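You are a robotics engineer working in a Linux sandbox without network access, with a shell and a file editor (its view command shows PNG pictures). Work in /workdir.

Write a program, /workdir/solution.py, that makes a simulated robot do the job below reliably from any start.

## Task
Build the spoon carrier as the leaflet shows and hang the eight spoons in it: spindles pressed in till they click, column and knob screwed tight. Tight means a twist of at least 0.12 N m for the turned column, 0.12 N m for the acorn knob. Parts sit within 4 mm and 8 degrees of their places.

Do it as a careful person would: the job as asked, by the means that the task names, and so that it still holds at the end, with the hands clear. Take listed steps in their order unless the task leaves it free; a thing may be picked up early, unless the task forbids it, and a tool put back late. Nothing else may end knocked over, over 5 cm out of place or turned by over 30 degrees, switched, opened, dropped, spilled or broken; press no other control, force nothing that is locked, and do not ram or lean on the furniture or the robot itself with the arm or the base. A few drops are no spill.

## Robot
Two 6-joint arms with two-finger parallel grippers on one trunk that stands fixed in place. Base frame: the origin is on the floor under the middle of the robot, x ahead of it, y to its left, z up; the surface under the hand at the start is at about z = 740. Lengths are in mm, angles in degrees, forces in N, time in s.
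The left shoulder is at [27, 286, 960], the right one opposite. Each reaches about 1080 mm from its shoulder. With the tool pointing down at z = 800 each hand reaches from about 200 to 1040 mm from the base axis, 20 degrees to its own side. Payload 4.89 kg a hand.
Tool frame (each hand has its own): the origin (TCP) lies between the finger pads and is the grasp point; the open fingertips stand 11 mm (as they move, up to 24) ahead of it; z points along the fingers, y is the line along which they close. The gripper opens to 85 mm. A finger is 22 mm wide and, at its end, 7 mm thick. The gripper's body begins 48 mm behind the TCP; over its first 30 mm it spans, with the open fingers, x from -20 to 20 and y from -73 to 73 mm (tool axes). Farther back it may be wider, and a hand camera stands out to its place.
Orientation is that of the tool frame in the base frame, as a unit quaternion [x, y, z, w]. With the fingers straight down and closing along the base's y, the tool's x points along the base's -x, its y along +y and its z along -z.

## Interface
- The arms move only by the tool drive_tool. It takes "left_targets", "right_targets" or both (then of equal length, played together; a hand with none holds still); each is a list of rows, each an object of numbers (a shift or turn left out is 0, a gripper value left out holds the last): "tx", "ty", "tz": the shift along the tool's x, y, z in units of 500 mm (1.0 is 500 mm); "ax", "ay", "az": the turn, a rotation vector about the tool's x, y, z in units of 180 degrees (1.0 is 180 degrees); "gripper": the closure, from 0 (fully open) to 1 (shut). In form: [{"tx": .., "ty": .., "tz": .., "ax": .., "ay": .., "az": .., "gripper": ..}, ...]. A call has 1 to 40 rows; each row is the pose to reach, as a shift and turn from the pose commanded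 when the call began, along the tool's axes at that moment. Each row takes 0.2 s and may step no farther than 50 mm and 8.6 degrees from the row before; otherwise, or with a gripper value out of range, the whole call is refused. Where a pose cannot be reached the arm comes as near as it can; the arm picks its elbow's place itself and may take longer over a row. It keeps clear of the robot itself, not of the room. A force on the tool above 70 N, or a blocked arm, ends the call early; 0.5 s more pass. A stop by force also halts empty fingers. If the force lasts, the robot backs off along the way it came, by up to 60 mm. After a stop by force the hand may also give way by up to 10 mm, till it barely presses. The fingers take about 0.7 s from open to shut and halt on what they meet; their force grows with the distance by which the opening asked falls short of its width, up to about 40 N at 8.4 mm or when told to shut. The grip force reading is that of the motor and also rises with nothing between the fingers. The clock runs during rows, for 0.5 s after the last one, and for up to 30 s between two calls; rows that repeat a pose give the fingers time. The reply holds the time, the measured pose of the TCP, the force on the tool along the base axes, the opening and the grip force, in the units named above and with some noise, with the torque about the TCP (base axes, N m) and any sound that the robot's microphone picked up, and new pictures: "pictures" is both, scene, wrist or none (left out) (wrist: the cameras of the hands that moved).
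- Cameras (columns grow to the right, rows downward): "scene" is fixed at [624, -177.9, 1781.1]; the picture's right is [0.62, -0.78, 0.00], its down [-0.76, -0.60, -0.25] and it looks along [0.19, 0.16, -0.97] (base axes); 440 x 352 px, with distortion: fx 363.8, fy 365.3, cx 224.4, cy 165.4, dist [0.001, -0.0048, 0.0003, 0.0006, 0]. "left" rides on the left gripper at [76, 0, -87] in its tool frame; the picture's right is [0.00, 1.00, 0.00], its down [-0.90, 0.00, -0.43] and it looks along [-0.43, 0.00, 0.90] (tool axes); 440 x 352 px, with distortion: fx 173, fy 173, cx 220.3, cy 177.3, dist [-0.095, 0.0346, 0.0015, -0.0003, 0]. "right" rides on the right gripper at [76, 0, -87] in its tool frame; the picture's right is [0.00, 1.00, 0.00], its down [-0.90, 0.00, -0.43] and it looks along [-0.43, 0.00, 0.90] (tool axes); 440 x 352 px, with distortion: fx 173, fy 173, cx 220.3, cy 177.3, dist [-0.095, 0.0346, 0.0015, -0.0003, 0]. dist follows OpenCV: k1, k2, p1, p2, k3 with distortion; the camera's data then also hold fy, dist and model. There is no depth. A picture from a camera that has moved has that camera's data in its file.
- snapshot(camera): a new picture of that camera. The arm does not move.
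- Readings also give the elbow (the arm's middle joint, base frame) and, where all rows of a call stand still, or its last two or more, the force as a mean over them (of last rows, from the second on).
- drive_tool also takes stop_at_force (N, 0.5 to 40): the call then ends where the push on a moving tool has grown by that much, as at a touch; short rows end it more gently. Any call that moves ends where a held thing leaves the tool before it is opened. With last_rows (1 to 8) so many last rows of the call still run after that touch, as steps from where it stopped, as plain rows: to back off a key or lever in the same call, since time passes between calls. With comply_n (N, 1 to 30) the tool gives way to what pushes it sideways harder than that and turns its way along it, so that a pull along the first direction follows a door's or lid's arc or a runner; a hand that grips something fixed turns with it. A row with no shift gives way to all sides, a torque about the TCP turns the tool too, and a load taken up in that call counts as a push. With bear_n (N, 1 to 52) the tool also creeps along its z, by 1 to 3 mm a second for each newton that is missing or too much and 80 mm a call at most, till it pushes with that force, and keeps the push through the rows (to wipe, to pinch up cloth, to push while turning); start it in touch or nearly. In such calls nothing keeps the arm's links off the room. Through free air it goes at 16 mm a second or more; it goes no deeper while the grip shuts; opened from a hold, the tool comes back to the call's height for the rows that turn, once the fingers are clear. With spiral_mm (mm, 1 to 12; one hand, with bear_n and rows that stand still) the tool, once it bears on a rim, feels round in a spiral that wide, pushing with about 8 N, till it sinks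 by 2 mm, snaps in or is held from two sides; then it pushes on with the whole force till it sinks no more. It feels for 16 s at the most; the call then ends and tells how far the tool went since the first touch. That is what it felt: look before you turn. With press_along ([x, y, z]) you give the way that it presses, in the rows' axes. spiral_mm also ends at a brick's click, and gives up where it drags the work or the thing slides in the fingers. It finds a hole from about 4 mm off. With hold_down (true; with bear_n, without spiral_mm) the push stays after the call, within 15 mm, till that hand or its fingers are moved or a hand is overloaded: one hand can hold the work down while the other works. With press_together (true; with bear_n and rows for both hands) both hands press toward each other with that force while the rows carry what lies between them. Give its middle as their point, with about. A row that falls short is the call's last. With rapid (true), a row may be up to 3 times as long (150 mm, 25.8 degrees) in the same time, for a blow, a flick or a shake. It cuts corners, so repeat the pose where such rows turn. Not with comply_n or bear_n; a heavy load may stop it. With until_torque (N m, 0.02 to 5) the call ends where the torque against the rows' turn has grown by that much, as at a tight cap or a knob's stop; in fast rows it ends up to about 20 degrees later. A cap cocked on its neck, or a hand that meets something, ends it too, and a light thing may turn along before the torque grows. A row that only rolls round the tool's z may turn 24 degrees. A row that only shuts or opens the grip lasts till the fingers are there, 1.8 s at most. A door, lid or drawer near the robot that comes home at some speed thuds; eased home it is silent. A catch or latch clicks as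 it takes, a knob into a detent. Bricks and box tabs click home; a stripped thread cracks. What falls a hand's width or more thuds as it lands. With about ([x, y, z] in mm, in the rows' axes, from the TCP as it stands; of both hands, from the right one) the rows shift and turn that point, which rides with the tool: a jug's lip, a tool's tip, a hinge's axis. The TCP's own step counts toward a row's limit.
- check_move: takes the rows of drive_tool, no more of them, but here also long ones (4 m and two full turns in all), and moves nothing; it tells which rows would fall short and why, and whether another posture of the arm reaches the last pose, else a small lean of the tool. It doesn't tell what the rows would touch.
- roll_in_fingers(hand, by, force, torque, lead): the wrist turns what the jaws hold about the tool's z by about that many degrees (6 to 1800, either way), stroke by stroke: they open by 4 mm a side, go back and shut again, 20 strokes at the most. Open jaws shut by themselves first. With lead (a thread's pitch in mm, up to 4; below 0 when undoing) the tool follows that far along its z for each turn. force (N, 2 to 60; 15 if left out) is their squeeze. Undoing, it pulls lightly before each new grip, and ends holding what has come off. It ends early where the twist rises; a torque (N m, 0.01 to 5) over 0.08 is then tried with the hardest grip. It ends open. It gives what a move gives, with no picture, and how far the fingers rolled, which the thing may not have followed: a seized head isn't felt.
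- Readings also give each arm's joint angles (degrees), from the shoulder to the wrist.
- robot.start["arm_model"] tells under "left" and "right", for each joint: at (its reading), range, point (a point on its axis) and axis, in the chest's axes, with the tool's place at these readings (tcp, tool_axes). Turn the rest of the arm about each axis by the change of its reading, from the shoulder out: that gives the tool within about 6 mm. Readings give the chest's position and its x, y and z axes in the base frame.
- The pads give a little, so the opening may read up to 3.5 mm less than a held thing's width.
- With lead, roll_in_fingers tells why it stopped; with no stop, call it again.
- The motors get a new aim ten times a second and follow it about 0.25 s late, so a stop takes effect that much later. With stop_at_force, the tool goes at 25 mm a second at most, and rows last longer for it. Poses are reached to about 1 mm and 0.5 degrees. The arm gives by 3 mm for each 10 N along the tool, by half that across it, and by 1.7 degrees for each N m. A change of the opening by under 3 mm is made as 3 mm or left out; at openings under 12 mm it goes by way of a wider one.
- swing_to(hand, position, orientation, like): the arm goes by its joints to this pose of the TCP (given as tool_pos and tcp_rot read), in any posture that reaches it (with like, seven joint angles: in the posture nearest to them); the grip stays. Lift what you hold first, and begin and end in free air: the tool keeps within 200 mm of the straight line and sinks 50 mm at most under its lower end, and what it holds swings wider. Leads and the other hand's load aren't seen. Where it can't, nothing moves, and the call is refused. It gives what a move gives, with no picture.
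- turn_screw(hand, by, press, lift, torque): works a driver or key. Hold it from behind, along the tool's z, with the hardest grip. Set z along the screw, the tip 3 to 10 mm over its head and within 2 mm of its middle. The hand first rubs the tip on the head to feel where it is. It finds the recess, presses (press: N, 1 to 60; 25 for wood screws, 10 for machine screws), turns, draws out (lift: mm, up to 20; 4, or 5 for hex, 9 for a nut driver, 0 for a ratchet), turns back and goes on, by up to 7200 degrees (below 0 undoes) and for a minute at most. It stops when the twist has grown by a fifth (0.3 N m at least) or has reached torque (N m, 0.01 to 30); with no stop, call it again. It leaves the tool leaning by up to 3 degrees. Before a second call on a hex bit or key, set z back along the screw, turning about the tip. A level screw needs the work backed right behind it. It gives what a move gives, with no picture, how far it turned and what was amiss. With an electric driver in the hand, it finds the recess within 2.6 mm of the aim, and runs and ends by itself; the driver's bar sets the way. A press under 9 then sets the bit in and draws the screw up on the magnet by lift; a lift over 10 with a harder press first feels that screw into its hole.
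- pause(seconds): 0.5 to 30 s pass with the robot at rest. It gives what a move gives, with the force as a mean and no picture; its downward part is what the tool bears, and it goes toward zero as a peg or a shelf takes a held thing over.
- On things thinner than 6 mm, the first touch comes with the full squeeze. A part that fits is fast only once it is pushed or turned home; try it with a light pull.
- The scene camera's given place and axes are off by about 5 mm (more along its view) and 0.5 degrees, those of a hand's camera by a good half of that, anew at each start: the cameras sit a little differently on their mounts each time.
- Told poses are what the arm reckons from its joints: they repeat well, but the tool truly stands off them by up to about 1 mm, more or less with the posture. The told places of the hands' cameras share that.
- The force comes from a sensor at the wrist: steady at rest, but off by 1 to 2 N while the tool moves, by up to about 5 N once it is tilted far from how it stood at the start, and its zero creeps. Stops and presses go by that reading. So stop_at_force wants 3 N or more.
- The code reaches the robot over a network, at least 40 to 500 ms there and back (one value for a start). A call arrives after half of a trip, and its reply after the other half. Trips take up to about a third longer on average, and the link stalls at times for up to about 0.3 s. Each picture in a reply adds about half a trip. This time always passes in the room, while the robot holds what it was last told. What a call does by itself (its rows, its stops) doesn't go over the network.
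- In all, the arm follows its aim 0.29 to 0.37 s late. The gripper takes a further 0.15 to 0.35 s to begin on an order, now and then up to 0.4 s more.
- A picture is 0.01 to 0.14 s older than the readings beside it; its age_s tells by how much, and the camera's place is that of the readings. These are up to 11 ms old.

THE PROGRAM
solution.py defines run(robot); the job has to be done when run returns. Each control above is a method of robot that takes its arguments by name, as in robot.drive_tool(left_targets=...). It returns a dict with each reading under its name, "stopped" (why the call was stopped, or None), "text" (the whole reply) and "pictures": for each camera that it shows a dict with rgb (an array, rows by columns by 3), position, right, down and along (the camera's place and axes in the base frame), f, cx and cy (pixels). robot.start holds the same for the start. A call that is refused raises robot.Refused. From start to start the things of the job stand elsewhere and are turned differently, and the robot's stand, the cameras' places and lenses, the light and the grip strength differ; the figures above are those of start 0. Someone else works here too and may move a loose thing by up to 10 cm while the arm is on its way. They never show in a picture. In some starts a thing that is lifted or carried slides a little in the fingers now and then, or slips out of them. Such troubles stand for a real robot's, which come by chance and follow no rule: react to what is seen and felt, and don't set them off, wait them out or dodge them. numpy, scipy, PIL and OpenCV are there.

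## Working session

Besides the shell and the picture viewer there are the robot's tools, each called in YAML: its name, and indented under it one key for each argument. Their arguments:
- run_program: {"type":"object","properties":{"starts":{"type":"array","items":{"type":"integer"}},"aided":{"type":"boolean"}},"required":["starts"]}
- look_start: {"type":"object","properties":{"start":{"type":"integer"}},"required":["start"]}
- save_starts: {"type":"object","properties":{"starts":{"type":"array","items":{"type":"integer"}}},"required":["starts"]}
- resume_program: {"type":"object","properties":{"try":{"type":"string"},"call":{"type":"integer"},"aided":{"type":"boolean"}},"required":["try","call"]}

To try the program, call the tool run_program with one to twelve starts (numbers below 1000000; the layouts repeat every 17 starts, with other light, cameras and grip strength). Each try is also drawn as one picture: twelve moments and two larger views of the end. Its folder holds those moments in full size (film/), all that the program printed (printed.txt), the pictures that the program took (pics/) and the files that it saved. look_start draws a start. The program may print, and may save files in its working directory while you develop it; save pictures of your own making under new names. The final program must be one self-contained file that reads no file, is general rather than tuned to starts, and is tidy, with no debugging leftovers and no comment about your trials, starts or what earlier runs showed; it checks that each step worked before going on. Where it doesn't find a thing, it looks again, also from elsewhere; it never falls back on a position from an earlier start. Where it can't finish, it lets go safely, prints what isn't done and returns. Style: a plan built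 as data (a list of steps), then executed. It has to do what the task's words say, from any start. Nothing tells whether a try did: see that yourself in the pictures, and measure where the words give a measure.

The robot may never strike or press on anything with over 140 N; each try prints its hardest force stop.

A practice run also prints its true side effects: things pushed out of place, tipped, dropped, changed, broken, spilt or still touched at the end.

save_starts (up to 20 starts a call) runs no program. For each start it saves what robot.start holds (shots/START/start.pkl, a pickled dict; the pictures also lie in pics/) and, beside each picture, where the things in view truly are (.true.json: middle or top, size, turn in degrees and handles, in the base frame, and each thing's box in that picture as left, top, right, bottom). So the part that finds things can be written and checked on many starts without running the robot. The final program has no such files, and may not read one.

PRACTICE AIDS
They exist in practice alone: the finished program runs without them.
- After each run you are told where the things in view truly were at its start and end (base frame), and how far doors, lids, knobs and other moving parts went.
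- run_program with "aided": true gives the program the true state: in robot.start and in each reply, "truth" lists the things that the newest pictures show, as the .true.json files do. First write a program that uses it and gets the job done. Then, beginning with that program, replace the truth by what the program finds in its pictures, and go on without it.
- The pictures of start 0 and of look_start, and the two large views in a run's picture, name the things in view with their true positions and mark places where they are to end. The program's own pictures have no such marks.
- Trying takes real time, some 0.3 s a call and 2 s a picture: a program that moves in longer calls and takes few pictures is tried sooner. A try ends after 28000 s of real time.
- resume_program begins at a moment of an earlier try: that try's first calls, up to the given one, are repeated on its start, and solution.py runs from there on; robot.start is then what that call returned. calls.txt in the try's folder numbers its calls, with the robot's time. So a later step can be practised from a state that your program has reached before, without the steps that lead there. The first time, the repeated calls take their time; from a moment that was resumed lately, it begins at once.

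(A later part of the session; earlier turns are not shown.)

```bash
cd /workdir; ls; wc -l src/*.py; ls -d runs/* 2>/dev/null | tail -3; cat lg.sh
```

```text
__pycache__
a1.py
a2.py
a3.py
a4.py
a5.py
a6.py
a7.py
a8.py
b1.py
b2.py
b3.py
build.sh
c1.py
c2.py
c3.py
c4.py
c5.py
c6.py
cal1.py
crop.py
data.py
dev.py
dims.py
ds.py
e1.py
e2.py
e3.py
e4.py
ed.py
exp1.py
fake.py
k1.py
k2.py
k3.py
k4.py
k5.py
k6.py
k7.py
k8.py
kin.py
lg.sh
lib0.py
lib1.py
lib2.py
m2.py
m3.py
m4.py
meas.py
mk.sh
mont.py
pics
r1.py
r2.py
r3.py
rl.py
runs
shots
sigcheck.py
sol.py
solution.py
src
src_old1
src_old2
src_old3
src_old4
src_old5
src_old6
start0
t1.py
t2.py
t3.py
t4.py
t5.py
t6.py
t7.py
t8.py
tmp
tt.py
u1.py
u2.py
u3.py
u4.py
u5.py
u6.py
u7.py
u8.py
u9.py
v1.py
v2.py
vw.py
w1.py
w2.py
w3.py
w9.py
x1.py
x2.py
x3.py
x4.py
x5.py
x6.py
x7.py
y1.py
y2.py
z1.py
z2.py
z3.py
z4.py
z5.py
z6.py
z7.py
z8.py
  109 src/a_base.py
   93 src/b_robot.py
  173 src/c_view.py
  283 src/d_parts.py
  174 src/e_fit.py
  320 src/f_plan.py
  136 src/g_arm.py
  503 src/h_job.py
 1791 total
runs/050_start166
runs/050_start167
runs/050_start168
# usage: sh lg.sh RUN FROMSTEP TOSTEP [all]
d=$(ls -d /workdir/runs/*$1 | tail -1)
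awk "/^STEP $2 /,/^STEP $3 /" $d/log.txt | if [ -z "$4" ]; then grep -v "^  [0-9]* .* drive [0-9]*  \|'stop_at_force': 7.*gap [0-9.]*$\|^  search"; else cat; fi | grep -v " look$" | sed -e "s/'lead': 1.25, //" -e "s/np.float64//g" -e "s/; the commanded.*one//" -e "s/; the commanded.*//" -e "s/, 'press_along.*]}/}/" -e "s/stopped in row//" -e "s/the force on the tool changed by as much as was asked/force/" -e "s/<.* attempt/</" -e "s/moved \[0. 0. 0.\] 0.0deg//" -e "s/'stop_at_force': /sf/" -e "s/the .* tool went since the first touch//" -e "s/([a-z]* hand)//" -e "s/  */ /g" | cut -c1-190
```

```bash
cd /workdir; cat src/h_job.py
```

```text
# ---------------------------------------------------------------- looking

WHOLE_TABLE = np.array([620, 1130, -600, 680])

# For the left hand's camera, mirrored for the right: its place, and the tool's heading and lean.
OVERVIEWS = [((700, 260, 1090), 0, 8), ((840, 300, 1120), -95, 22), ((850, 150, 1130), -150, 10),
             ((830, 130, 1060), 80, 22)]


def overview(cell):
    """Pictures of the whole table from both hands, from other places each time."""
    views = []
    for hand in sorted(HANDS, key=lambda hand: hand != cell.arm.name):
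        arm, side, own = cell.use(hand), HANDS[hand], []
        for place, heading, lean in OVERVIEWS:
            place = np.multiply(place, (1, side, 1)) + RANDOM.uniform((-60, -60, 0), (0, 60, 18)) * bool(arm.overviews)
            tool = pose(place) @ turn(Z, heading * side) @ turn(Y, lean) @ DOWN @ pose(-CAMERA)
            if np.isfinite(cell.world.price(hand, tool[None, None], 85, wanted=20)[0]):
                arm.travel(tool, 85)
                own.append(arm.look())
        views += arm.calibrated(own)
    return views


def survey(cell):
    """Finds all the things on the table."""
    views, things = overview(cell), []
    for kind in (LEAFLET, RACK, BLOCK, SLOTTED, SMALL, FOOT, COLUMN, KNOB):
        T, score = search(kind, views, things, (880, 1220, -400, 400) if kind is LEAFLET else WHOLE_TABLE, kind.rests)
        if score < kind.sure:
            raise Trouble(f"the {kind.name} wasn't found")
        if kind is BLOCK:
            spindles = [Layer("boxwood", moved(SPINDLE.pieces, *SUPPLY[SPINDLE][1]))]
            T = max(T, T @ turn(Z, 180), key=lambda T: fit(spindles, T, views, (1, 1, 0, 0, 0, 0), T)[1])
        things.append(Thing(kind, T))
    cell.world.front, cell.world.things = front_edge(views, things), things
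    for kind, (holder, places, *_) in SUPPLY.items():
        things += [Thing(kind, local, cell.world.one(holder)) for local in places]


def on_top(kind, views, others, area):
    """Fits of a part that lies on top of one of the holders or wheels."""
    for base in others:
        outline = apply(base.pose, base.kind.points)[:, :2]
        low, high = np.maximum(outline.min(0), area[::2]), np.minimum(outline.max(0), area[1::2])
        if base.kind in (BLOCK, RACK, SLOTTED, SMALL) and (high > low + 6).all():
            height = at(base.pose)[2] + base.kind.solids[0][4] - TABLE
            T, score = search(kind, views, [other for other in others if other is not base], np.c_[low, high].ravel(),
                              shift(Z, height) @ kind.rests, [base])
            if distance([base], at(T @ kind.middle) - 10 * Z, 5) < 5:
                yield T, score


def can_rest(kind, T, others):
    """Tells whether a free fit is credible: not sunk into the table, and askew only with something to lean on."""
    points = apply(T, kind.points)
    stands = upright(T) and upright(kind.rests[0])
    return points[:, 2].min() > TABLE - 7 and not (stands and distance(others, points, 9).min() > 8)


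def locate(world, thing, views, area):
    """The best account that the pictures give of a thing: its score, its pose, and its seat if it fell into one."""
    kind = thing.kind
    known = [other for other in world.without(thing) if not other.lost]
    family = [other for other in known if other.root is thing.root]
    others = [other for other in known if other not in family]
    alike = [other for other in others if other.kind.material in (kind.material, "paper")]
    views = [view.without(alike) for view in views]
    rests = kind.rests if thing.holder is None else [shift(Z, at(thing.local)[2])]
    fits = [search(kind, views, others, area, rests, family)]
    loose = kind in ASSEMBLY and thing.holder is None
    if loose and kind in SUPPLY:
        fits += on_top(kind, views, others, area)
    accounts = [(score, T, None) for T, score in fits]
    if loose:
        guesses = [T for T, _ in fits] + [thing.pose] + (rods(kind, views, area) if kind.slender else [])
        fits = [fit_freely(kind, guess, views, others) for guess in guesses]
        if kind is SPOON:
            fits.append(fit_freely(kind, max(fits, key=lambda f: f[1])[0] @ turn(Z, 180), views, others))
        accounts += [((0.85 if can_rest(kind, T, others) else 0.6) * score - 0.02, T, None) for T, score in fits]
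        for seat in world.seats(ASSEMBLY, kind) + (world.seats(SUPPLY, kind) if kind in SUPPLY else []):
            if thing.lost and norm((at(seat.pose) - thing.middle)[:2]) < 60:
                for guess in seat.pose @ turn(Z, [-15, 0, 15] if kind.period == 45 else [0]):
                    T, score = fit(kind.layers, guess, views, (1.5, 1.5, 2, 1.5, 1.5, kind.slack[5]), guess, others)
                    accounts.append((score, T, seat))
    if kind.slender:
        accounts = [(score * min(filled(kind, T, views, others) / 0.75, 1) ** 2, T, seat)
                    for score, T, seat in accounts]
    return max(((score * (world.inland(at(T @ kind.middle)) > 4), T, seat) for score, T, seat in accounts),
               key=lambda account: account[0])


def find(cell, thing, arm=None):
    """Measures a thing from close by; if it isn't there, looks around it and then over the whole table."""
    world, arm, views = cell.world, arm or cell.use_nearest(thing), []
    wanted = 3 if thing.kind in SUPPLY or thing.lost else 2
    for _ in range(14):
        arm.travel(viewpoint(world, arm.name, arm.pose, thing, views, arm.held), 85 if arm.held is None else None)
        views.append(arm.look())
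        if len(views) < wanted:
            continue
        before = thing.middle
        score, T, seat = locate(world, thing, views[-4:], np.repeat(before[:2], 2) + (-140, 140, -140, 140))
        if score >= thing.kind.sure and seat is not None:
            return thing.put(seat.pose if thing.kind in SUPPLY else T, seat.holder)
        if score >= thing.kind.sure:
            world.update(thing, T)
            if norm(thing.middle - before) < 30:
                thing.lost = False
                return
            views = []
        elif len(views) > 4 and arm.held is None:
            score, T, _ = locate(world, thing, overview(cell), WHOLE_TABLE)
            if score >= 0.6 * thing.kind.sure:
                world.update(thing, T)
            arm, views = cell.use_nearest(thing), []
    thing.lost = True
    raise Trouble(f"the {thing.kind.name} wasn't found")


def confirm(world, thing, view):
    """Tells whether one picture shows a thing about where it was, and corrects its pose."""
    kind = thing.kind
    spoons = [spoon for spoon in world.all(SPOON) if spoon.holder is thing and kind is RACK]
    bowls = [Layer("boxwood", moved([BOWL], *[spoon.local for spoon in spoons]), weight=2)] if spoons else []
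    exact = kind in DISCS or bool(bowls)
    slack = np.multiply(kind.slack, (1, 1, 0, 0, 0, 1)).clip(0, 7 if exact else 1.5)
    T, score = fit(kind.layers + bowls, thing.pose, [view], slack, pose(thing.middle), world.without(thing, *spoons))
    if score < 0.8 * kind.sure or norm(at(T @ kind.middle) - thing.middle) > 12:
        thing.lost = True
    elif exact:
        world.update(thing, T)
    return not thing.lost


# ---------------------------------------------------------------- handling

def close_on(arm, part, tool, hold):
    """Brings the open fingers around a part and shuts them; for a thin one that lies, they first feel the ground."""
    arm.line(tool @ shift(Z, -BACK_OFF + 6))
    if arm.feel(tool @ shift(Z, np.r_[np.linspace(6 - BACK_OFF, 0, 10), 0]), 7) and norm(at(arm.pose) - at(tool)) > 3:
        problem = "the fingers met something on their way to"
    else:
        if part.kind in SUPPLY and abs(part.pose[2, 2]) < 0.1 and arm.lower(3):
            arm.drive([arm.pose @ shift(Z, fingertip(hold.opening) - fingertip(hold.width) - 0.3)] * 2)
        arm.grip(0)
        if abs(arm.gap - hold.width) < 4:
            return
        problem = "the fingers didn't close properly on"
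        arm.grip(hold.opening)
    arm.back_off()
    part.root.lost = True
    part.put(part.pose, lost=True)
    raise Trouble(f"{problem} the {part.kind.name}")


def pick(arm, move):
    part, hold, origin = move.part, move.grasp, seat_of(move.part)
    arm.travel(part.pose @ move.take @ hold.pose @ shift(Z, -BACK_OFF), hold.opening)
    if not confirm(arm.world, part.root, arm.look()):
        raise Trouble(f"the {part.root.kind.name} isn't where it was")
    close_on(arm, part, part.pose @ move.take @ hold.pose, hold)
    local = inverse(arm.pose) @ part.pose @ move.take
    part.local, part.holder = shift(Y, -at(local @ hold.pose)[1]) @ local, arm
    arm.line(shift(Z, origin.rise) @ arm.pose, 14)


def settle(arm, tool, seat):
    """Lowers the held part by feel till the tool is at a pose; where the part lands on a rim, feels for the hole."""
    def above():
        return at(arm.pose)[2] - at(tool)[2]

    arm.line(shift(Z, seat.depth + 11) @ tool, 18)
    for _ in range(4):
        touched, rim = arm.lower(max(above(), 0) + 7), above()
        if not touched or rim < seat.play or arm.held.kind is SPOON:
            return (touched or seat.sink > 0) and rim < seat.play
        arm.bear(8, 2, spiral_mm=4)
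        if above() > rim - 3:
            break
    return False


def press(arm, deep):
    """Presses the held spindle till it clicks; it gets the hard pushes only where it stands deep enough."""
    for force in (20, 32, 44) if deep else (20,):
        if not arm.clicked:
            arm.bear(force, 7)
    return arm.clicked


def place(cell, seat, give, hold):
    """Sets the held part into a seat and lets go; where it doesn't go in, it tries on either side of that spot."""
    arm, world = cell.arm, cell.world
    part = arm.held
    watch = seat.holder is not None and part.kind in SUPPLY and slant(-(seat.pose @ hold.pose)[:3, 2]) < 45
    offsets = [(0, 0), (0, 0), (3.5, 0), (-3.5, 0)] + [(0, 3.5), (0, -3.5), (7, 0), (-7, 0)] * (part.kind is SPOON)
    for offset in offsets:
        def tool():
            return seat.pose @ give @ pose((*offset, 0)) @ inverse(part.local)

        arm.travel(shift(Z, seat.rise) @ tool())
        if watch and not confirm(world, seat.holder, arm.look()):
            find(cell, seat.holder, arm)
            continue
        arm.line(shift(Z, seat.rise) @ tool())
        arm.sounds = ""
        seated = settle(arm, tool(), seat)
        if seat.in_carrier and part.kind is SPINDLE:
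            seated = press(arm, seated)
        if seated or not seat.in_carrier and offset == offsets[-1]:
            if seated and seat.holder is not None:
                part.put(shift(Z, -seat.sink) @ seat.pose, seat.holder)
            else:
                part.put(part.pose, lost=not seated)
            return arm.release(hold.opening)
        arm.line(shift(Z, seat.rise) @ tool(), 14)
    raise Trouble(f"the {part.kind.name} didn't go into its place")


def drag(cell, part):
    """Pulls a part that the fingers can't get around into the open, under their shut tips."""
    hand, tool, pull = plan_drag(cell.world, part)
    arm = cell.use(hand)
    arm.travel(shift(Z, 6) @ tool @ shift(Z, -BACK_OFF), 0)
    arm.line(shift(Z, 6) @ tool, 14)
    part.lost = True
    if arm.lower(12):
        start = arm.pose
        arm.feel(pose(np.linspace(0, 1, 20)[:, None] * pull - 2 * Z) @ start, 20)
        part.local = pose((at(arm.pose) - at(start)) * (1, 1, 0)) @ part.local
    arm.line(shift(Z, 8) @ arm.pose)
    arm.back_off()


def grip_in_carrier(cell, part, hold):
    """Shuts the better placed hand on a mounted part, with room to turn it; returns its arm."""
    world, turns = cell.world, part.kind.turns
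    tools = (part.pose @ turns @ hold.pose)[:, None] @ shift(Z, np.linspace(0, -BACK_OFF, 4))
    turned = (part.pose @ turns @ turn(Z, -15) @ hold.pose)[:, None]
    costs = np.array([world.price(hand, np.concatenate([turned, tools], 1), hold.opening, [part], wanted=20)
                      + 2 * (hand != cell.arm.name) + np.abs(posture(hand, tools[:, 0]).roll) / 50 for hand in HANDS])
    if not np.isfinite(costs.min()):
        raise Trouble(f"no hand reaches the {part.kind.name} in the carrier")
    h, k = np.unravel_index(costs.argmin(), costs.shape)
    arm = cell.use(list(HANDS)[h])
    arm.travel(tools[k, -1], hold.opening)
    if not confirm(world, world.carrier(), arm.look()):
        raise Trouble("the carrier isn't where it was")
    close_on(arm, part, part.pose @ turns[k] @ hold.pose, hold)
    return arm


def move_carrier(cell, angle=0):
    """Lifts the carrier a little by the part that was screwed on last, and sets it on its site, turned by an angle."""
    world, foot = cell.world, cell.world.one(FOOT)
    part = (world.mounted(KNOB) or world.mounted(COLUMN))[0]
    hold = FROM_ABOVE[part.kind]
    arm = grip_in_carrier(cell, part, hold)
    start = arm.pose
    goal = pose(world.site + 5 * Z) @ turn(Z, angle) @ pose(-at(foot.pose)) @ start
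    arm.drive([shift(Z, 5) @ start] * 2)
    arm.feel([*between(arm.name, arm.pose, goal, 5, 4), goal, goal], 12)
    arm.lower(8)
    T = arm.pose @ inverse(start) @ foot.pose
    foot.put(pose((*at(T)[:2], TABLE)) @ turn(Z, bearing(T[:3, 0])))
    arm.release(hold.opening)
    find(cell, world.carrier())


def keep_site(cell, kind):
    """Before a part goes on, brings the carrier back if it was moved; tells whether it did so."""
    world = cell.world
    # While the knob is missing, the small wheel leaves nothing to lift the carrier by.
    if kind is KNOB or norm(at(world.one(FOOT).pose) - world.site) < 25:
        return False
    (set_foot if kind is COLUMN else move_carrier)(cell)
    return True


def make_way(cell, parts, seats):
    """For when no hand can bring a part to a seat: turns the carrier, or else drags the part into the open."""
    part = parts[0]
    angle = part.kind in SUPPLY and seats[0].in_carrier and plan_turn(cell.world, parts, seats, cell.arm.name)
    if angle:
        move_carrier(cell, angle)
    elif part.holder is None:
        drag(cell, part)
        find(cell, part)
    else:
        raise Trouble(f"no way was found to take a {part.kind.name} to its place")


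def carry(cell, parts, seats):
    """Brings one of the parts to one of the seats; first measures what the working hand hasn't seen yet."""
    world, kind, fresh = cell.world, parts[0].kind, set()
    for _ in range(16):
        if any(seat.in_carrier for seat in seats) and keep_site(cell, kind):
            fresh = set()
        move = plan_move(world, parts, seats, cell.arm.name)
        if move is None:
            make_way(cell, parts, seats)
            fresh = set()
            continue
        arm, part, seat = cell.use(move.hand), move.part, move.seat
        if part.holder is None and arm not in fresh:
            find(cell, part, arm)
            if seat.holder is not None:
                find(cell, world.carrier() if seat.in_carrier else seat.holder, cell.use(move.hand))
            fresh.add(arm)
        elif part.holder is not None and arm not in part.holder.seen_by:
            find(cell, part.holder, arm)
            part.holder.seen_by.add(arm)
        else:
            pick(arm, move)
            place(cell, seat, move.give, move.grasp)
            if seat in seats:
                return
            parts, fresh = [part], set()
    raise Trouble(f"the {kind.name} didn't get to its place")


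def mount(cell, kind, count=1):
    """Sees to it that so many parts of a kind sit in the carrier; a stray one goes first if a hand can take it."""
    world = cell.world
    while len(world.mounted(kind)) < count:
        seats = world.seats(ASSEMBLY, kind)
        stock = [part for part in world.all(kind) if part.holder is not None and part not in world.mounted(kind)]
        choices = [[part] for part in world.all(kind) if part.holder is None] + [stock] * bool(stock)
        ready = (parts for parts in choices if len(choices) == 1 or plan_move(world, parts, seats, cell.arm.name))
        carry(cell, next(ready, choices[0]), seats)


# ---------------------------------------------------------------- the steps of the job

LEAD = 1.25  # The pitch of both threads.
SNUG, TIGHT, FIRM = 0.14, 0.17, 0.21  # In N m; the task asks for 0.12.


def set_foot(cell):
    """Clears a site that both hands reach and sets the foot there."""
    world, foot = cell.world, cell.world.one(FOOT)
    world.site = choose_site(world)
    for part, near in in_the_way(world, world.site).items():
        if near:
            carry(cell, [part], resting_places(world, part))
    if norm(at(foot.pose) - world.site) > 6:
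        carry(cell, [foot], [Seat(None, pose(world.site))])
    # The slots are to lie on either side of the one heading that the wrist can't roll to.
    hand = min(HANDS, key=lambda hand: norm(world.one(RACK).middle - shoulder(hand)))
    roll = posture(hand, pose(world.site + 160 * Z) @ DOWN).roll
    foot.put(pose((*at(foot.pose)[:2], TABLE)) @ turn(Z, 22.5 - HANDS[hand] * roll))


def stand_knob(cell):
    """Stands the knob up near the site while the carrier isn't in the way, so that it can be taken from above."""
    knob = cell.world.one(KNOB)
    if upright(knob.pose):
        find(cell, knob)
    if not upright(knob.pose):
        carry(cell, [knob], free_spots(cell.world, knob, pose(), 12))


def run_down(arm, part, seated):
    """Spins the gripped part down its thread till it stops, or is well past where it should."""
    for _ in range(6):
        to_go = (at(part.local) - at(seated))[2] / LEAD * 360
        stopped = arm.call("roll_in_fingers", hand=arm.name, by=float(np.clip(to_go + 90, 180, 720)), lead=LEAD,
                           torque=SNUG, force=25)
        part.local = shift(Z, -arm.reply["fingers rolled"] / 360 * LEAD) @ part.local
        if stopped or to_go < 0:
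            return


def twist(arm, part):
    """Bears down, so that the foot can't spin, and turns slowly; tells whether the torque rose far enough."""
    arm.grip(0)
    axis, before = pose(at(part.pose)), arm.reading("ft_torque")[2]
    turns = axis @ turn(Z, -0.8 * np.arange(-2, 19).clip(0)) @ inverse(axis)
    stopped = arm.drive(turns @ shift(Z, -4) @ arm.pose, until_torque=FIRM)
    if stopped:
        return "torque grew" in stopped
    torque = arm.reading("ft_torque")[2] - before
    arm.drive([shift(Z, 3) @ arm.pose] * 2)
    return torque > TIGHT


def screw_on(cell, kind, turns):
    """Stands the column or the knob on its thread and screws it tight."""
    mount(cell, kind)
    part, hold = cell.world.one(kind), FROM_ABOVE[kind]
    seated = ASSEMBLY[kind][1][0] @ shift(Z, -turns * LEAD)
    arm = grip_in_carrier(cell, part, hold)
    run_down(arm, part, seated)
    if kind is COLUMN:
        arm.release(hold.opening)
        hold = BY_THE_BELLY
        arm = grip_in_carrier(cell, part, hold)
    tight = twist(arm, part)
    arm.release(hold.opening)
    if not tight:
        raise Trouble(f"the {kind.name} didn't get tight")
    part.local = seated


def press_home(cell, part):
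    """Presses a spindle that has fallen into a hole of the wheel."""
    hold = FROM_ABOVE[SPINDLE]
    arm = grip_in_carrier(cell, part, hold)
    arm.sounds = ""
    press(arm, True)
    arm.release(hold.opening)


def clear_hands(cell):
    cell.use(None)


def set_down(cell):
    """Puts the held part in a place where it can wait."""
    world, arm, part = cell.world, cell.arm, cell.arm.held
    hold = Grasp(inverse(part.local), arm.gap, min(arm.gap + 13, 85))
    seats = resting_places(world, part)
    costs, turns = handling(world, part.kind, seats, [part], [hold], [arm.name])
    if not np.isfinite(costs.min()):
        raise Trouble(f"there is nowhere to set down the {part.kind.name}")
    place(cell, seats[costs.argmin()], part.kind.turns[turns.flat[costs.argmin()]], hold)


def recover(cell):
    """After a mishap: sets down what is held and looks for what isn't where it was."""
    if cell.arm.held is not None:
        set_down(cell)
    for thing in cell.world.things:
        if thing.lost and (thing.kind is FOOT or thing.kind in SUPPLY):
            find(cell, cell.world.carrier())
        if thing.lost:
            find(cell, thing)
            if thing in cell.world.mounted(SPINDLE):
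                press_home(cell, thing)


def lower_and_open(cell):
    arm = cell.arm
    arm.lower(at(arm.pose)[2] - TABLE - 10)
    arm.held.put(arm.held.pose)
    arm.release(min(arm.gap + 16, 85))


def let_go(cell):
    """Sets down what is still held, or else lowers it till it touches, and takes both hands away."""
    for action in (set_down, lower_and_open, clear_hands):
        try:
            if cell.arm.held is not None or action is clear_hands:
                action(cell)
        except MISHAPS as trouble:
            print(f"While letting go: {trouble}.")


@dataclass
class Step:
    name: str
    action: object
    arguments: tuple = ()


PLAN = [
    Step("find the parts", survey),
    Step("set the foot where both hands reach it", set_foot),
    Step("stand the knob ready", stand_knob),
    Step("screw the column tight onto the foot", screw_on, (COLUMN, 4.0)),
    Step("slide the slotted wheel onto the column", mount, (SLOTTED,)),
    *[Step(f"press in spindle {n}", mount, (SPINDLE, n)) for n in range(1, 9)],
    Step("set the small wheel onto the spindles", mount, (SMALL,)),
    Step("screw the knob tight", screw_on, (KNOB, 6.4)),
    *[Step(f"hang spoon {n}", mount, (SPOON, n)) for n in range(1, 9)],
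    Step("take the hands away", clear_hands),
]
ATTEMPTS = 10


def attempt(cell, step):
    """Carries out a step, again after a mishap; tells whether it was done."""
    for _ in range(ATTEMPTS):
        try:
            recover(cell)
            step.action(cell, *step.arguments)
            return True
        except MISHAPS as trouble:
            print(f"While trying to {step.name}: {trouble}.")
    return False


def run(robot):
    cell = Cell(robot)
    for index, step in enumerate(PLAN):
        if not attempt(cell, step):
            let_go(cell)
            print("Not done: " + "; ".join(step.name for step in PLAN[index:-1]) + ".")
            return
    print("The carrier is built and the eight spoons hang in it.")
```

```bash
cd /workdir; cat src/f_plan.py src/g_arm.py
```

```text
# ---------------------------------------------------------------- planning

BACK_OFF = 45.0
REGRASP = 3.0


class World:
    """What is known of the table: its things, its front edge and where the carrier is to stand."""

    def __init__(self):
        self.things, self.front, self.site = [], None, None

    def all(self, kind):
        return [thing for thing in self.things if thing.kind is kind]

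    def one(self, kind):
        return self.all(kind)[0]

    def mounted(self, kind):
        return [thing for thing in self.all(kind) if thing.holder is self.one(ASSEMBLY[kind][0])]

    def carrier(self):
        """The part by which the carrier is best seen from above."""
        return self.one(SLOTTED if self.mounted(SLOTTED) else FOOT)

    def update(self, thing, T):
        """Takes over a measured pose; the foot follows the wheel that stands over it."""
        if thing.holder is not None:
            thing.holder.put(pose((at(T) - at(thing.pose)) * (1, 1, 0)) @ thing.holder.pose)
        if upright(T) and upright(thing.pose):
            period = thing.kind.period or 1
            T = T @ turn(Z, period * round(bearing((inverse(T) @ thing.pose)[:3, 0]) / period))
        thing.put(T, thing.holder, thing.lost)

    def seats(self, table, kind):
        """The empty seats for a kind of part, out of ASSEMBLY or SUPPLY."""
        holder, places, *lengths = table[kind]
        taken = [at(part.local) for part in self.all(kind) if part.holder is self.one(holder)]
        return [Seat(self.one(holder), local, *lengths) for local in places
                if all(norm(place - at(local)) > 12 for place in taken)]

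    def without(self, *things):
        return [thing for thing in self.things if thing not in things]

    def inland(self, points):
        """How far each point lies behind the table's front edge."""
        return (points - at(self.front)) @ self.front[:3, 0]

    def room(self, tools, links, gap, but=(), load=None, far=30.0):
        """For each tool pose: the room between arm and things, and that over the table."""
        spheres = hand_spheres(gap)
        if load is not None:
            points = apply(load.local, load.kind.points)
            spheres, but = np.r_[spheres, np.c_[points, np.full(len(points), 2)]], (*but, load)
        centres = np.concatenate([apply(tools, spheres[:, :3]), links], -2)
        radii = np.r_[spheres[:, 3], np.full(links.shape[-2], LINK_RADIUS)]
        room = distance(self.without(*but), centres, radii + far) - radii
        return room.min(-1), (centres[..., 2] - radii).min(-1) - TABLE

    def price(self, hand, tools, gap, but=(), load=None, wanted=10.0):
        """The cost of each series of tool poses; endless where one is out of reach or touches something."""
        stand = posture(hand, tools)
        cost = np.full(len(tools), np.inf)
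        able = stand.possible.all(1) & (np.ptp(stand.roll, axis=1) < 90)
        if able.any():
            room, height = (a.min(1) for a in self.room(tools[able], stand.links[able], gap, but, load, wanted))
            ease = stand.strain[able].max(1) + np.abs(stand.roll[able, 0]) / 300
            cost[able] = np.where((room > 0.8) & (height > 0.3), ease + 5 * (1 - room / wanted) ** 2, np.inf)
        return cost

    def route(self, hand, start, goal, gap, load=None):
        """Rows of tool poses that lead from start to goal through free air, with a load kept over the table."""
        ends = np.array([start, goal])
        stand = posture(hand, ends)
        if not stand.possible[1]:
            raise Trouble("a pose is out of reach")
        at_ends = np.minimum(*self.room(ends, stand.links, gap, load=load))
        for margin, count, inland in ((24, 0, 70), (24, 160, 70), (14, 240, 40), (6, 500, 15), (4, 700, -200)):
            ways = [detour(hand, start, goal) for _ in range(count)] or [ends]
            for way in sorted(ways, key=lambda way: travelled(way).sum()):
                if not posture(hand, way[1:]).possible.all():
                    continue
                if load is not None and self.inland(at(way)).min() < min(*self.inland(at(ends)), inland):
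                    continue
                legs = [between(hand, a, b, 7, 2.4) for a, b in zip(way, way[1:])]
                poses = np.concatenate([[start], *legs])
                gone = np.r_[0, travelled(poses).cumsum()]
                stand = posture(hand, poses)
                if not stand.possible[gone > 20].all() or np.abs(np.diff(stand.roll)).max() > 30:
                    continue
                room = np.minimum(*self.room(poses, stand.links, gap, load=load))
                need = np.minimum(at_ends[0] + 0.15 * gone, at_ends[1] + 0.15 * (gone[-1] - gone))
                if (room > np.minimum(need - 1.5, margin)).all():
                    return thin(poses, room, np.cumsum([len(leg) for leg in legs]))
        raise Trouble("no free way was found")


def travelled(poses):
    """The length of each step between poses, a degree counting as 2 mm."""
    steps = inverse(poses[:-1]) @ poses[1:]
    return np.hypot(norm(at(steps)), 2 * norm(rotation_vector(steps)))


def detour(hand, start, goal):
    """A random way over one or two waypoints that lie higher or nearer to the robot."""
    shares = RANDOM.uniform(0, 1, 1) if RANDOM.random() < 0.3 else (RANDOM.uniform(-0.3, 0.4, 2) + (0, 0.9)).clip(0, 1)
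    turned = np.sort(np.where(RANDOM.random(len(shares)) < 0.6, shares, RANDOM.random(len(shares))))
    points, top = between(hand, start, goal, shares=turned), RANDOM.uniform(800, 1130)
    for point, share in zip(points, shares):
        place = at(start) + share * (at(goal) - at(start))
        home = unit((shoulder(hand) - place) * (1, 1, 0))
        pull, stray, lean = RANDOM.random(3) < (0.4, 0.3, 0.3)
        place += pull * RANDOM.uniform(0, 160) * home + stray * RANDOM.normal(0, 70, 3)
        place[2] = max(place[2], top + RANDOM.normal(0, 20))
        point[:] = pose(place, (turn(np.cross(Z, home), lean * RANDOM.uniform(0, 30)) @ point)[:3, :3])
    return np.array([start, *points, goal])


def thin(poses, room, stops):
    """Picks rows out of a fine path: shorter ones where there is little room, and a rest at each corner."""
    steps = inverse(poses[:-1]) @ poses[1:]
    shares = np.maximum(norm(at(steps)) / 43, norm(rotation_vector(steps)) / 7.6) / np.clip(room[1:] / 28, 0.35, 1)
    rows, filled = [], 0
    for i, share in enumerate(shares):
        if filled + share > 1 and filled:
            rows, filled = rows + [poses[i]], 0
        filled += share
        if i + 1 in stops:
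            rows, filled = rows + [poses[i + 1]] * 2, 0
    return np.array(rows)


@dataclass
class Move:
    """One part brought to one seat: take and give are its turns about its own axis at the two ends."""
    hand: str
    part: Thing
    grasp: Grasp
    take: np.ndarray
    seat: Seat
    give: np.ndarray


def seat_of(part):
    """The place that a part is in now, as a seat."""
    in_hole = part.kind in SUPPLY and abs(part.pose[2, 2]) > 0.5
    return Seat(part.holder, part.local, *SUPPLY[part.kind][2:] if in_hole else ())


def handling(world, kind, seats, but, grasps=None, hands=HANDS):
    """Costs and best turns, by hand, grasp and seat, of taking a part from a seat or setting it there."""
    grasps = grasps or kind.grasps
    parts = (np.array([seat.pose for seat in seats])[:, None] @ kind.turns).reshape(-1, 1, 4, 4)
    rises = np.repeat([seat.rise for seat in seats], len(kind.turns))
    exacting = np.repeat([seat.in_carrier for seat in seats], len(kind.turns))
    costs = np.full((len(hands), len(grasps), len(parts)), np.inf)
    for (i, hand), (j, hold) in itertools.product(enumerate(hands), enumerate(grasps)):
        tools = parts @ hold.pose
        able = np.flatnonzero((slant(-tools[:, 0, :3, 2]) < 95) & (np.abs(tools[:, 0, 2, 1]) < 0.6)
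                              & (hold.firm | ~exacting))
        for gap in (hold.opening, hold.width):
            if len(able):
                poses = (tools[able] @ shift(Z, np.linspace(0, -BACK_OFF, 4)) if gap == hold.opening
                         else shift(Z, np.outer(rises[able], (0, 0.3, 0.65, 1))) @ tools[able])
                cost = world.price(hand, poses, gap, but)
                costs[i, j, able] = cost if gap == hold.opening else np.maximum(cost, costs[i, j, able])
                able = able[np.isfinite(cost)]
        costs[i, j] += hold.cost / 2
    costs = costs.reshape(len(hands), len(grasps), len(seats), len(kind.turns))
    return costs.min(-1), costs.argmin(-1)


def free_spots(world, part, rest, count=30):
    """Seats on the bare table, near the carrier, for a part that rests in a given way."""
    x, y, yaw = grid(np.arange(670, 900, 25), np.arange(-500, 501, 25), [0] if upright(rest) else EIGHTHS)
    places = pose(np.stack([x, y, np.full(len(x), TABLE)], -1)) @ turn(Z, yaw) @ rest
    points = apply(places, part.kind.points)
    room = distance(world.without(part), points, 80).min(1)
    room = np.minimum(room, norm((points - world.site)[..., :2]).min(1) - 105)
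    inland = world.inland(points).min(1)
    free = (room > 22) & (inland > 40)
    cost = (50 - room).clip(0) / 10 + (160 - inland).clip(0) / 50 + norm(at(places) - world.site) / 150
    cost += RANDOM.uniform(0, 2, len(cost))
    return [Seat(None, places[i]) for i in np.argsort(cost) if free[i]][:count]


def resting_places(world, part):
    """Seats where a part can wait: empty ones in the holder that it came in, and spots of the table."""
    seats = world.seats(SUPPLY, part.kind) if part.kind in SUPPLY else []
    if part.kind is SPOON:
        sink = 40 * (part.pose[2, 0] > 0.5)  # One that lies on its face is held by the handle and goes in half way.
        seats = [Seat(seat.holder, shift(Z, sink) @ seat.local @ turn(Z, angle), seat.rise - sink, seat.depth - sink,
                      seat.play, sink) for seat in seats for angle in (0, 180)]
    rests = [rest for rest in part.kind.rests if at(rest)[2] < 20]
    return seats + [seat for rest in rests for seat in free_spots(world, part, rest)]


def plan_move(world, parts, seats, hand_in_use):
    """The next move that brings one of the parts to one of the seats, by way of resting places if need be."""
    kind, hands = parts[0].kind, list(HANDS)
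    if not seats:
        raise Trouble(f"there is no free place for the {kind.name}")
    takes, take_turns = (np.concatenate(a, -1) for a in zip(*[handling(world, kind, [seat_of(p)], [p]) for p in parts]))
    takes += np.not_equal(hands, hand_in_use)[:, None, None]
    gives, give_turns = handling(world, kind, seats, parts if len(parts) == 1 else ())
    costs = takes[..., None] + gives[..., None, :]
    pairs = costs.min((0, 1))

    def remoteness(pair):
        hand = hands[costs[:, :, pair[0], pair[1]].min(1).argmin()]
        return norm(at(seats[pair[1]].pose) - shoulder(hand))

    matched = [pair for pair in zip(*linear_sum_assignment(pairs.clip(0, 30) ** 2)) if pairs[pair] < np.inf]
    p, s = max(matched, key=remoteness) if matched else (takes.min((0, 1)).argmin(), 0)
    direct = costs[..., p, s]
    rests = resting_places(world, parts[p]) if direct.min() > 12 else []
    if rests:
        waits, wait_turns = handling(world, kind, rests, [parts[p]])
        finish = gives.min(-1, keepdims=True)
        for _ in range(3):
            onward = (waits + finish).min((0, 1)) + REGRASP
            finish = np.minimum(finish, (waits + onward).min(-1, keepdims=True))
        indirect = takes[..., p, None] + waits + onward
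        if indirect.min() < direct.min():
            h, g, r = np.unravel_index(indirect.argmin(), indirect.shape)
            return Move(hands[h], parts[p], kind.grasps[g], kind.turns[take_turns[h, g, p]],
                        rests[r], kind.turns[wait_turns[h, g, r]])
    if not matched:
        return None
    h, g = np.unravel_index(direct.argmin(), direct.shape)
    return Move(hands[h], parts[p], kind.grasps[g], kind.turns[take_turns[h, g, p]],
                seats[s], kind.turns[give_turns[h, g, s]])


def plan_turn(world, parts, seats, hand_in_use):
    """An angle by which to turn the carrier so that a hand gets one of the parts to one of its seats."""
    foot = world.one(FOOT)
    before = foot.local
    for angle in (-90, 90, -135):
        try:
            foot.local = before @ turn(Z, angle)
            if plan_move(world, parts, seats, hand_in_use):
                return angle
        finally:
            foot.local = before


def plan_drag(world, part):
    """A hand, its pose with the shut fingertips on a lying part, and a pull that brings the part into the open."""
    others, points = world.without(part), apply(part.pose, part.kind.points)
    aside, length = grid(np.arange(0, 360, 22.5), (40, 80, 140))
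    pulls = length[:, None] * turn(Z, bearing(part.pose[:3, 2]) + aside)[:, :3, 0]
    swept = points + pulls[:, None, None] * np.linspace(0, 1, 11)[:, None, None]
    caught = (distance(others, swept + 2 * Z, 1) == 0).mean(-1)
    ends = swept[:, -1]
    openness = np.min([distance(others, ends + height * Z, 110).mean(1) for height in (50, 105)], 0)
    takes = handling(world, part.kind, [Seat(None, T) for T in pose(pulls) @ part.pose], [part])[0].min((0, 1))
    merit = openness / 12 - takes.clip(0, 20) / 2 - (length + ends[..., 0].max(1).clip(900)) / 50
    rolls_away = np.abs(np.sin(np.radians(aside))) * (not part.kind.period)
    merit += RANDOM.uniform(0, 1, len(pulls)) - 8 * rolls_away
    merit -= 30 * (caught.max(1) - caught[:, 0]) + (60 - world.inland(ends).min(1)).clip(0) / 3
    share, around, lean, roll = grid((0.15, 0.5, 0.8), np.arange(0, 360, 22.5), (0, 22, 42, 58), (0, 90, 180, 270))
    spots = apply(part.pose, np.outer(share * part.kind.length, Z))
    spots[:, 2] = [points[norm((points - spot)[:, :2]) < 14, 2].max(initial=spot[2]) for spot in spots]
    edge = np.outer(np.where(roll % 180, 7, 11) * (lean > 0), X) + fingertip(0) * Z
    tools = pose(spots) @ turn(Z, around) @ turn(Y, lean) @ DOWN @ pose(edge * (1, 1, -1)) @ turn(Z, roll)
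    options = []
    for hand in HANDS:
        cost = world.price(hand, tools[:, None] @ shift(Z, np.linspace(0, -BACK_OFF, 4)), 0, [part])
        cost += lean / 30 + np.abs(share - 0.5) * 2
        for i in np.argsort(cost)[:min(40, np.isfinite(cost).sum())]:
            ways = pose(pulls[:, None] * np.linspace(0.2, 1, 5)[:, None]) @ tools[i]
            total = cost[i] + world.price(hand, ways, 0, [part]) / 2 - merit
            options.append((total.min(), hand, tools[i], pulls[total.argmin()]))
    if not any(np.isfinite(option[0]) for option in options):
        raise Trouble(f"no hand gets at the {part.kind.name}")
    return min(options, key=lambda option: option[0])[1:]


def in_the_way(world, places):
    """For each loose part: whether it lies too near to a carrier at each of the places."""
    needed = {COLUMN: 80, SLOTTED: 72, SMALL: 78, KNOB: 112}
    outlines = {part: apply(part.pose, part.kind.points) for part in world.things if part.kind in needed}
    return {part: norm((points - places[..., None, :])[..., :2]).min(-1) < needed[part.kind]
            for part, points in outlines.items()}


def choose_site(world):
    """A place for the carrier that both hands reach, clear of the holders and of as many parts as can be."""
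    foot = world.one(FOOT)
    places = np.r_[[at(foot.pose)], corners(np.arange(660, 830, 8), np.arange(-240, 241, 8), [TABLE])]
    reach = np.max([norm((places - shoulder(hand))[:, :2]) for hand in HANDS], 0)
    cost = ((reach - 770).clip(0) / 32) ** 2 + 1.0 * (np.arange(len(places)) > 0)
    cost += ((88 - world.inland(places)).clip(0) / 8) ** 2
    for kind, wanted in ((RACK, 165), (BLOCK, 150), (LEAFLET, 220)):
        cost += ((wanted - distance(world.all(kind), places + 5 * Z, wanted)) / 25) ** 2
    return places[(cost + 1.5 * sum(in_the_way(world, places).values())).argmin()]


def viewpoint(world, hand, now, thing, earlier=(), load=None):
    """A tool pose from which the hand's camera sees a thing well, and from another side than before."""
    target = thing.middle
    near = 150 + 0.55 * min(thing.kind.size, 130)
    around, lean, heading, far = grid(EIGHTHS, (6, 18, 30, 42), EIGHTHS, (near, near + 45, near + 100))
    rays = pose(target) @ turn(Z, around) @ turn(Y, lean) @ turn(Z, heading - around) @ DOWN @ shift(Z, -far)
    tools = rays @ turn(Y, 9) @ pose(-CAMERA)
    gaps = (85, 45, 0) if load is None else (30,)
    cost = np.max([world.price(hand, tools[:, None], gap, load=load, wanted=28) for gap in gaps], 0)
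    cost += lean / 20 + (far - near) / 60
    sight = target + (at(rays) - target)[:, None] * np.linspace(0.05, 0.7, 14)[:, None]
    others = [other for other in world.without(load) if other.root is not thing.root]
    cost += 5 * (1 - distance(others, sight, 25).min(1) / 25)
    for view in earlier:
        cost += 0.2 * (30 - np.degrees(np.arccos((rays[:, :3, 2] @ unit(target - view.eye)).clip(-1, 1)))).clip(0)
    cost += norm(at(tools) - at(now)) / 400 + norm(rotation_vector(inverse(now) @ tools)) / 100
    if not np.isfinite(cost.min()):
        raise Trouble(f"the {hand} hand can't get a look at the {thing.kind.name}")
    return tools[cost.argmin()]


# ---------------------------------------------------------------- moving

YIELD = 0.35  # How far the arm gives for each newton.


class Arm:
    """One arm with its gripper and camera."""

    def __init__(self, robot, name, world):
        self.robot, self.name, self.world = robot, name, world
        self.reply, self.sounds = robot.start, ""
        self.trim, self.table_colour, self.overviews = np.zeros(6), np.full(3, 130.0), []
        self.home = pose((430, 520 * HANDS[name], 1060)) @ DOWN

    def reading(self, name):
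        return np.array(self.reply[f"{self.name}_{name}"], float)

    @property
    def pose(self):
        return pose(self.reading("tool_pos"), Rotation.from_quat(self.reading("tcp_rot")).as_matrix())

    @property
    def gap(self):
        return float(self.reading("finger_gap"))

    @property
    def held(self):
        return next((thing for thing in self.world.things if thing.holder is self), None)

    @property
    def clicked(self):
        return "snap" in self.sounds or "click" in self.sounds

    def call(self, control, **arguments):
        """Runs a control and returns why it was stopped, if it was."""
        part = self.held
        try:
            self.reply = getattr(self.robot, control)(**arguments)
        except self.robot.Refused as refusal:
            raise Trouble(f"{control} was refused: {refusal}") from None
        self.sounds += str(self.reply.get("heard") or "")
        if part is not None and (self.gap < 3 or "left the tool" in (self.reply["stopped"] or "")):
            part.put(shift(Z, TABLE - apply(part.pose, part.kind.points)[:, 2].min()) @ part.pose, lost=True)
            raise Trouble(f"the {part.kind.name} slipped out of the fingers")
        return self.reply["stopped"]

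    def drive(self, poses, gap=None, **options):
        for first in range(0, len(poses), 21):
            steps = inverse(self.pose) @ np.array(poses[first:first + 21])
            rows = [dict(zip(("tx", "ty", "tz", "ax", "ay", "az"), map(float, row)))
                    for row in np.c_[at(steps) / 500, rotation_vector(steps) / 180]]
            if gap is not None:
                rows = [dict(row, gripper=1 - gap / 85) for row in rows]
            stopped = self.call("drive_tool", **{f"{self.name}_targets": rows}, **options)
            if stopped:
                return stopped

    def arrive(self, poses, gap=None):
        stopped = self.drive(poses, gap)
        if not stopped and norm(at(self.pose) - at(poses[-1])) > 3:
            stopped = self.drive(between(self.name, self.pose, poses[-1], 20, 6))
        if norm(at(self.pose) - at(poses[-1])) > 6:
            raise Trouble(f"the {self.name} arm didn't arrive: {stopped}")

    def line(self, goal, stride=25):
        self.arrive([*between(self.name, self.pose, goal, stride, 6), goal])

    def travel(self, goal, gap=None):
        """Goes through free air; the fingers narrow on the way, but widen only at its end."""
        widen = gap is not None and gap > self.gap + 2
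        on_the_way = None if widen else gap
        rows = self.world.route(self.name, self.pose, goal, self.gap if on_the_way is None else gap, self.held)
        self.arrive(rows, on_the_way)
        if widen:
            self.grip(gap)

    def feel(self, poses, force):
        """Follows poses until something is touched; tells whether that happened."""
        return bool(self.drive(poses, stop_at_force=force))

    def lower(self, way, force=4):
        """Goes straight down till something is touched, by that way at the most."""
        return self.feel(shift(Z, -np.r_[np.arange(0, way, 3), way, way]) @ self.pose, force)

    def bear(self, force, rows, **options):
        """Pushes down with a force and eases off again."""
        if not self.drive([self.pose] * rows, bear_n=force, press_along=(-self.pose[2, :3]).tolist(), **options):
            self.drive([shift(Z, YIELD * force) @ self.pose] * 2)

    def grip(self, gap):
        self.drive([self.pose], gap)

    def back_off(self):
        self.line(self.pose @ shift(Z, -BACK_OFF), 16)

    def release(self, gap):
        self.grip(gap)
        self.back_off()

    def look(self):
        picture = self.robot.snapshot(camera=self.name)["pictures"][self.name]
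        return View(picture, self.pose, self.gap, self.trim, self.table_colour)

    def calibrated(self, views):
        """The same views with this camera's colour and mounting, which its first overviews tell."""
        def renewed(views):
            return [View(view.picture, view.tool, view.gap, self.trim, self.table_colour) for view in views]

        if not self.trim.any():
            self.overviews += views
            self.table_colour = table_colour(np.concatenate([view.colours for view in self.overviews]))
            self.trim = calibrate(renewed(self.overviews))
        return renewed(views)


class Cell:
    """Both arms and what they know; one arm works while the other waits at its home."""

    def __init__(self, robot):
        self.world = World()
        self.arms = {name: Arm(robot, name, self.world) for name in HANDS}
        self.arm = self.arms["left"]

    def use(self, hand):
        for arm in self.arms.values():
            if arm.name != hand and norm(at(arm.pose) - at(arm.home)) > 20:
                arm.travel(arm.home)
        self.arm = self.arms.get(hand, self.arm)
        return self.arm

    def use_nearest(self, thing):
        if self.arm.held is not None:
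            return self.arm
        return self.use(min(HANDS, key=lambda h: norm(thing.middle - shoulder(h)) - 60 * (h == self.arm.name)))
```

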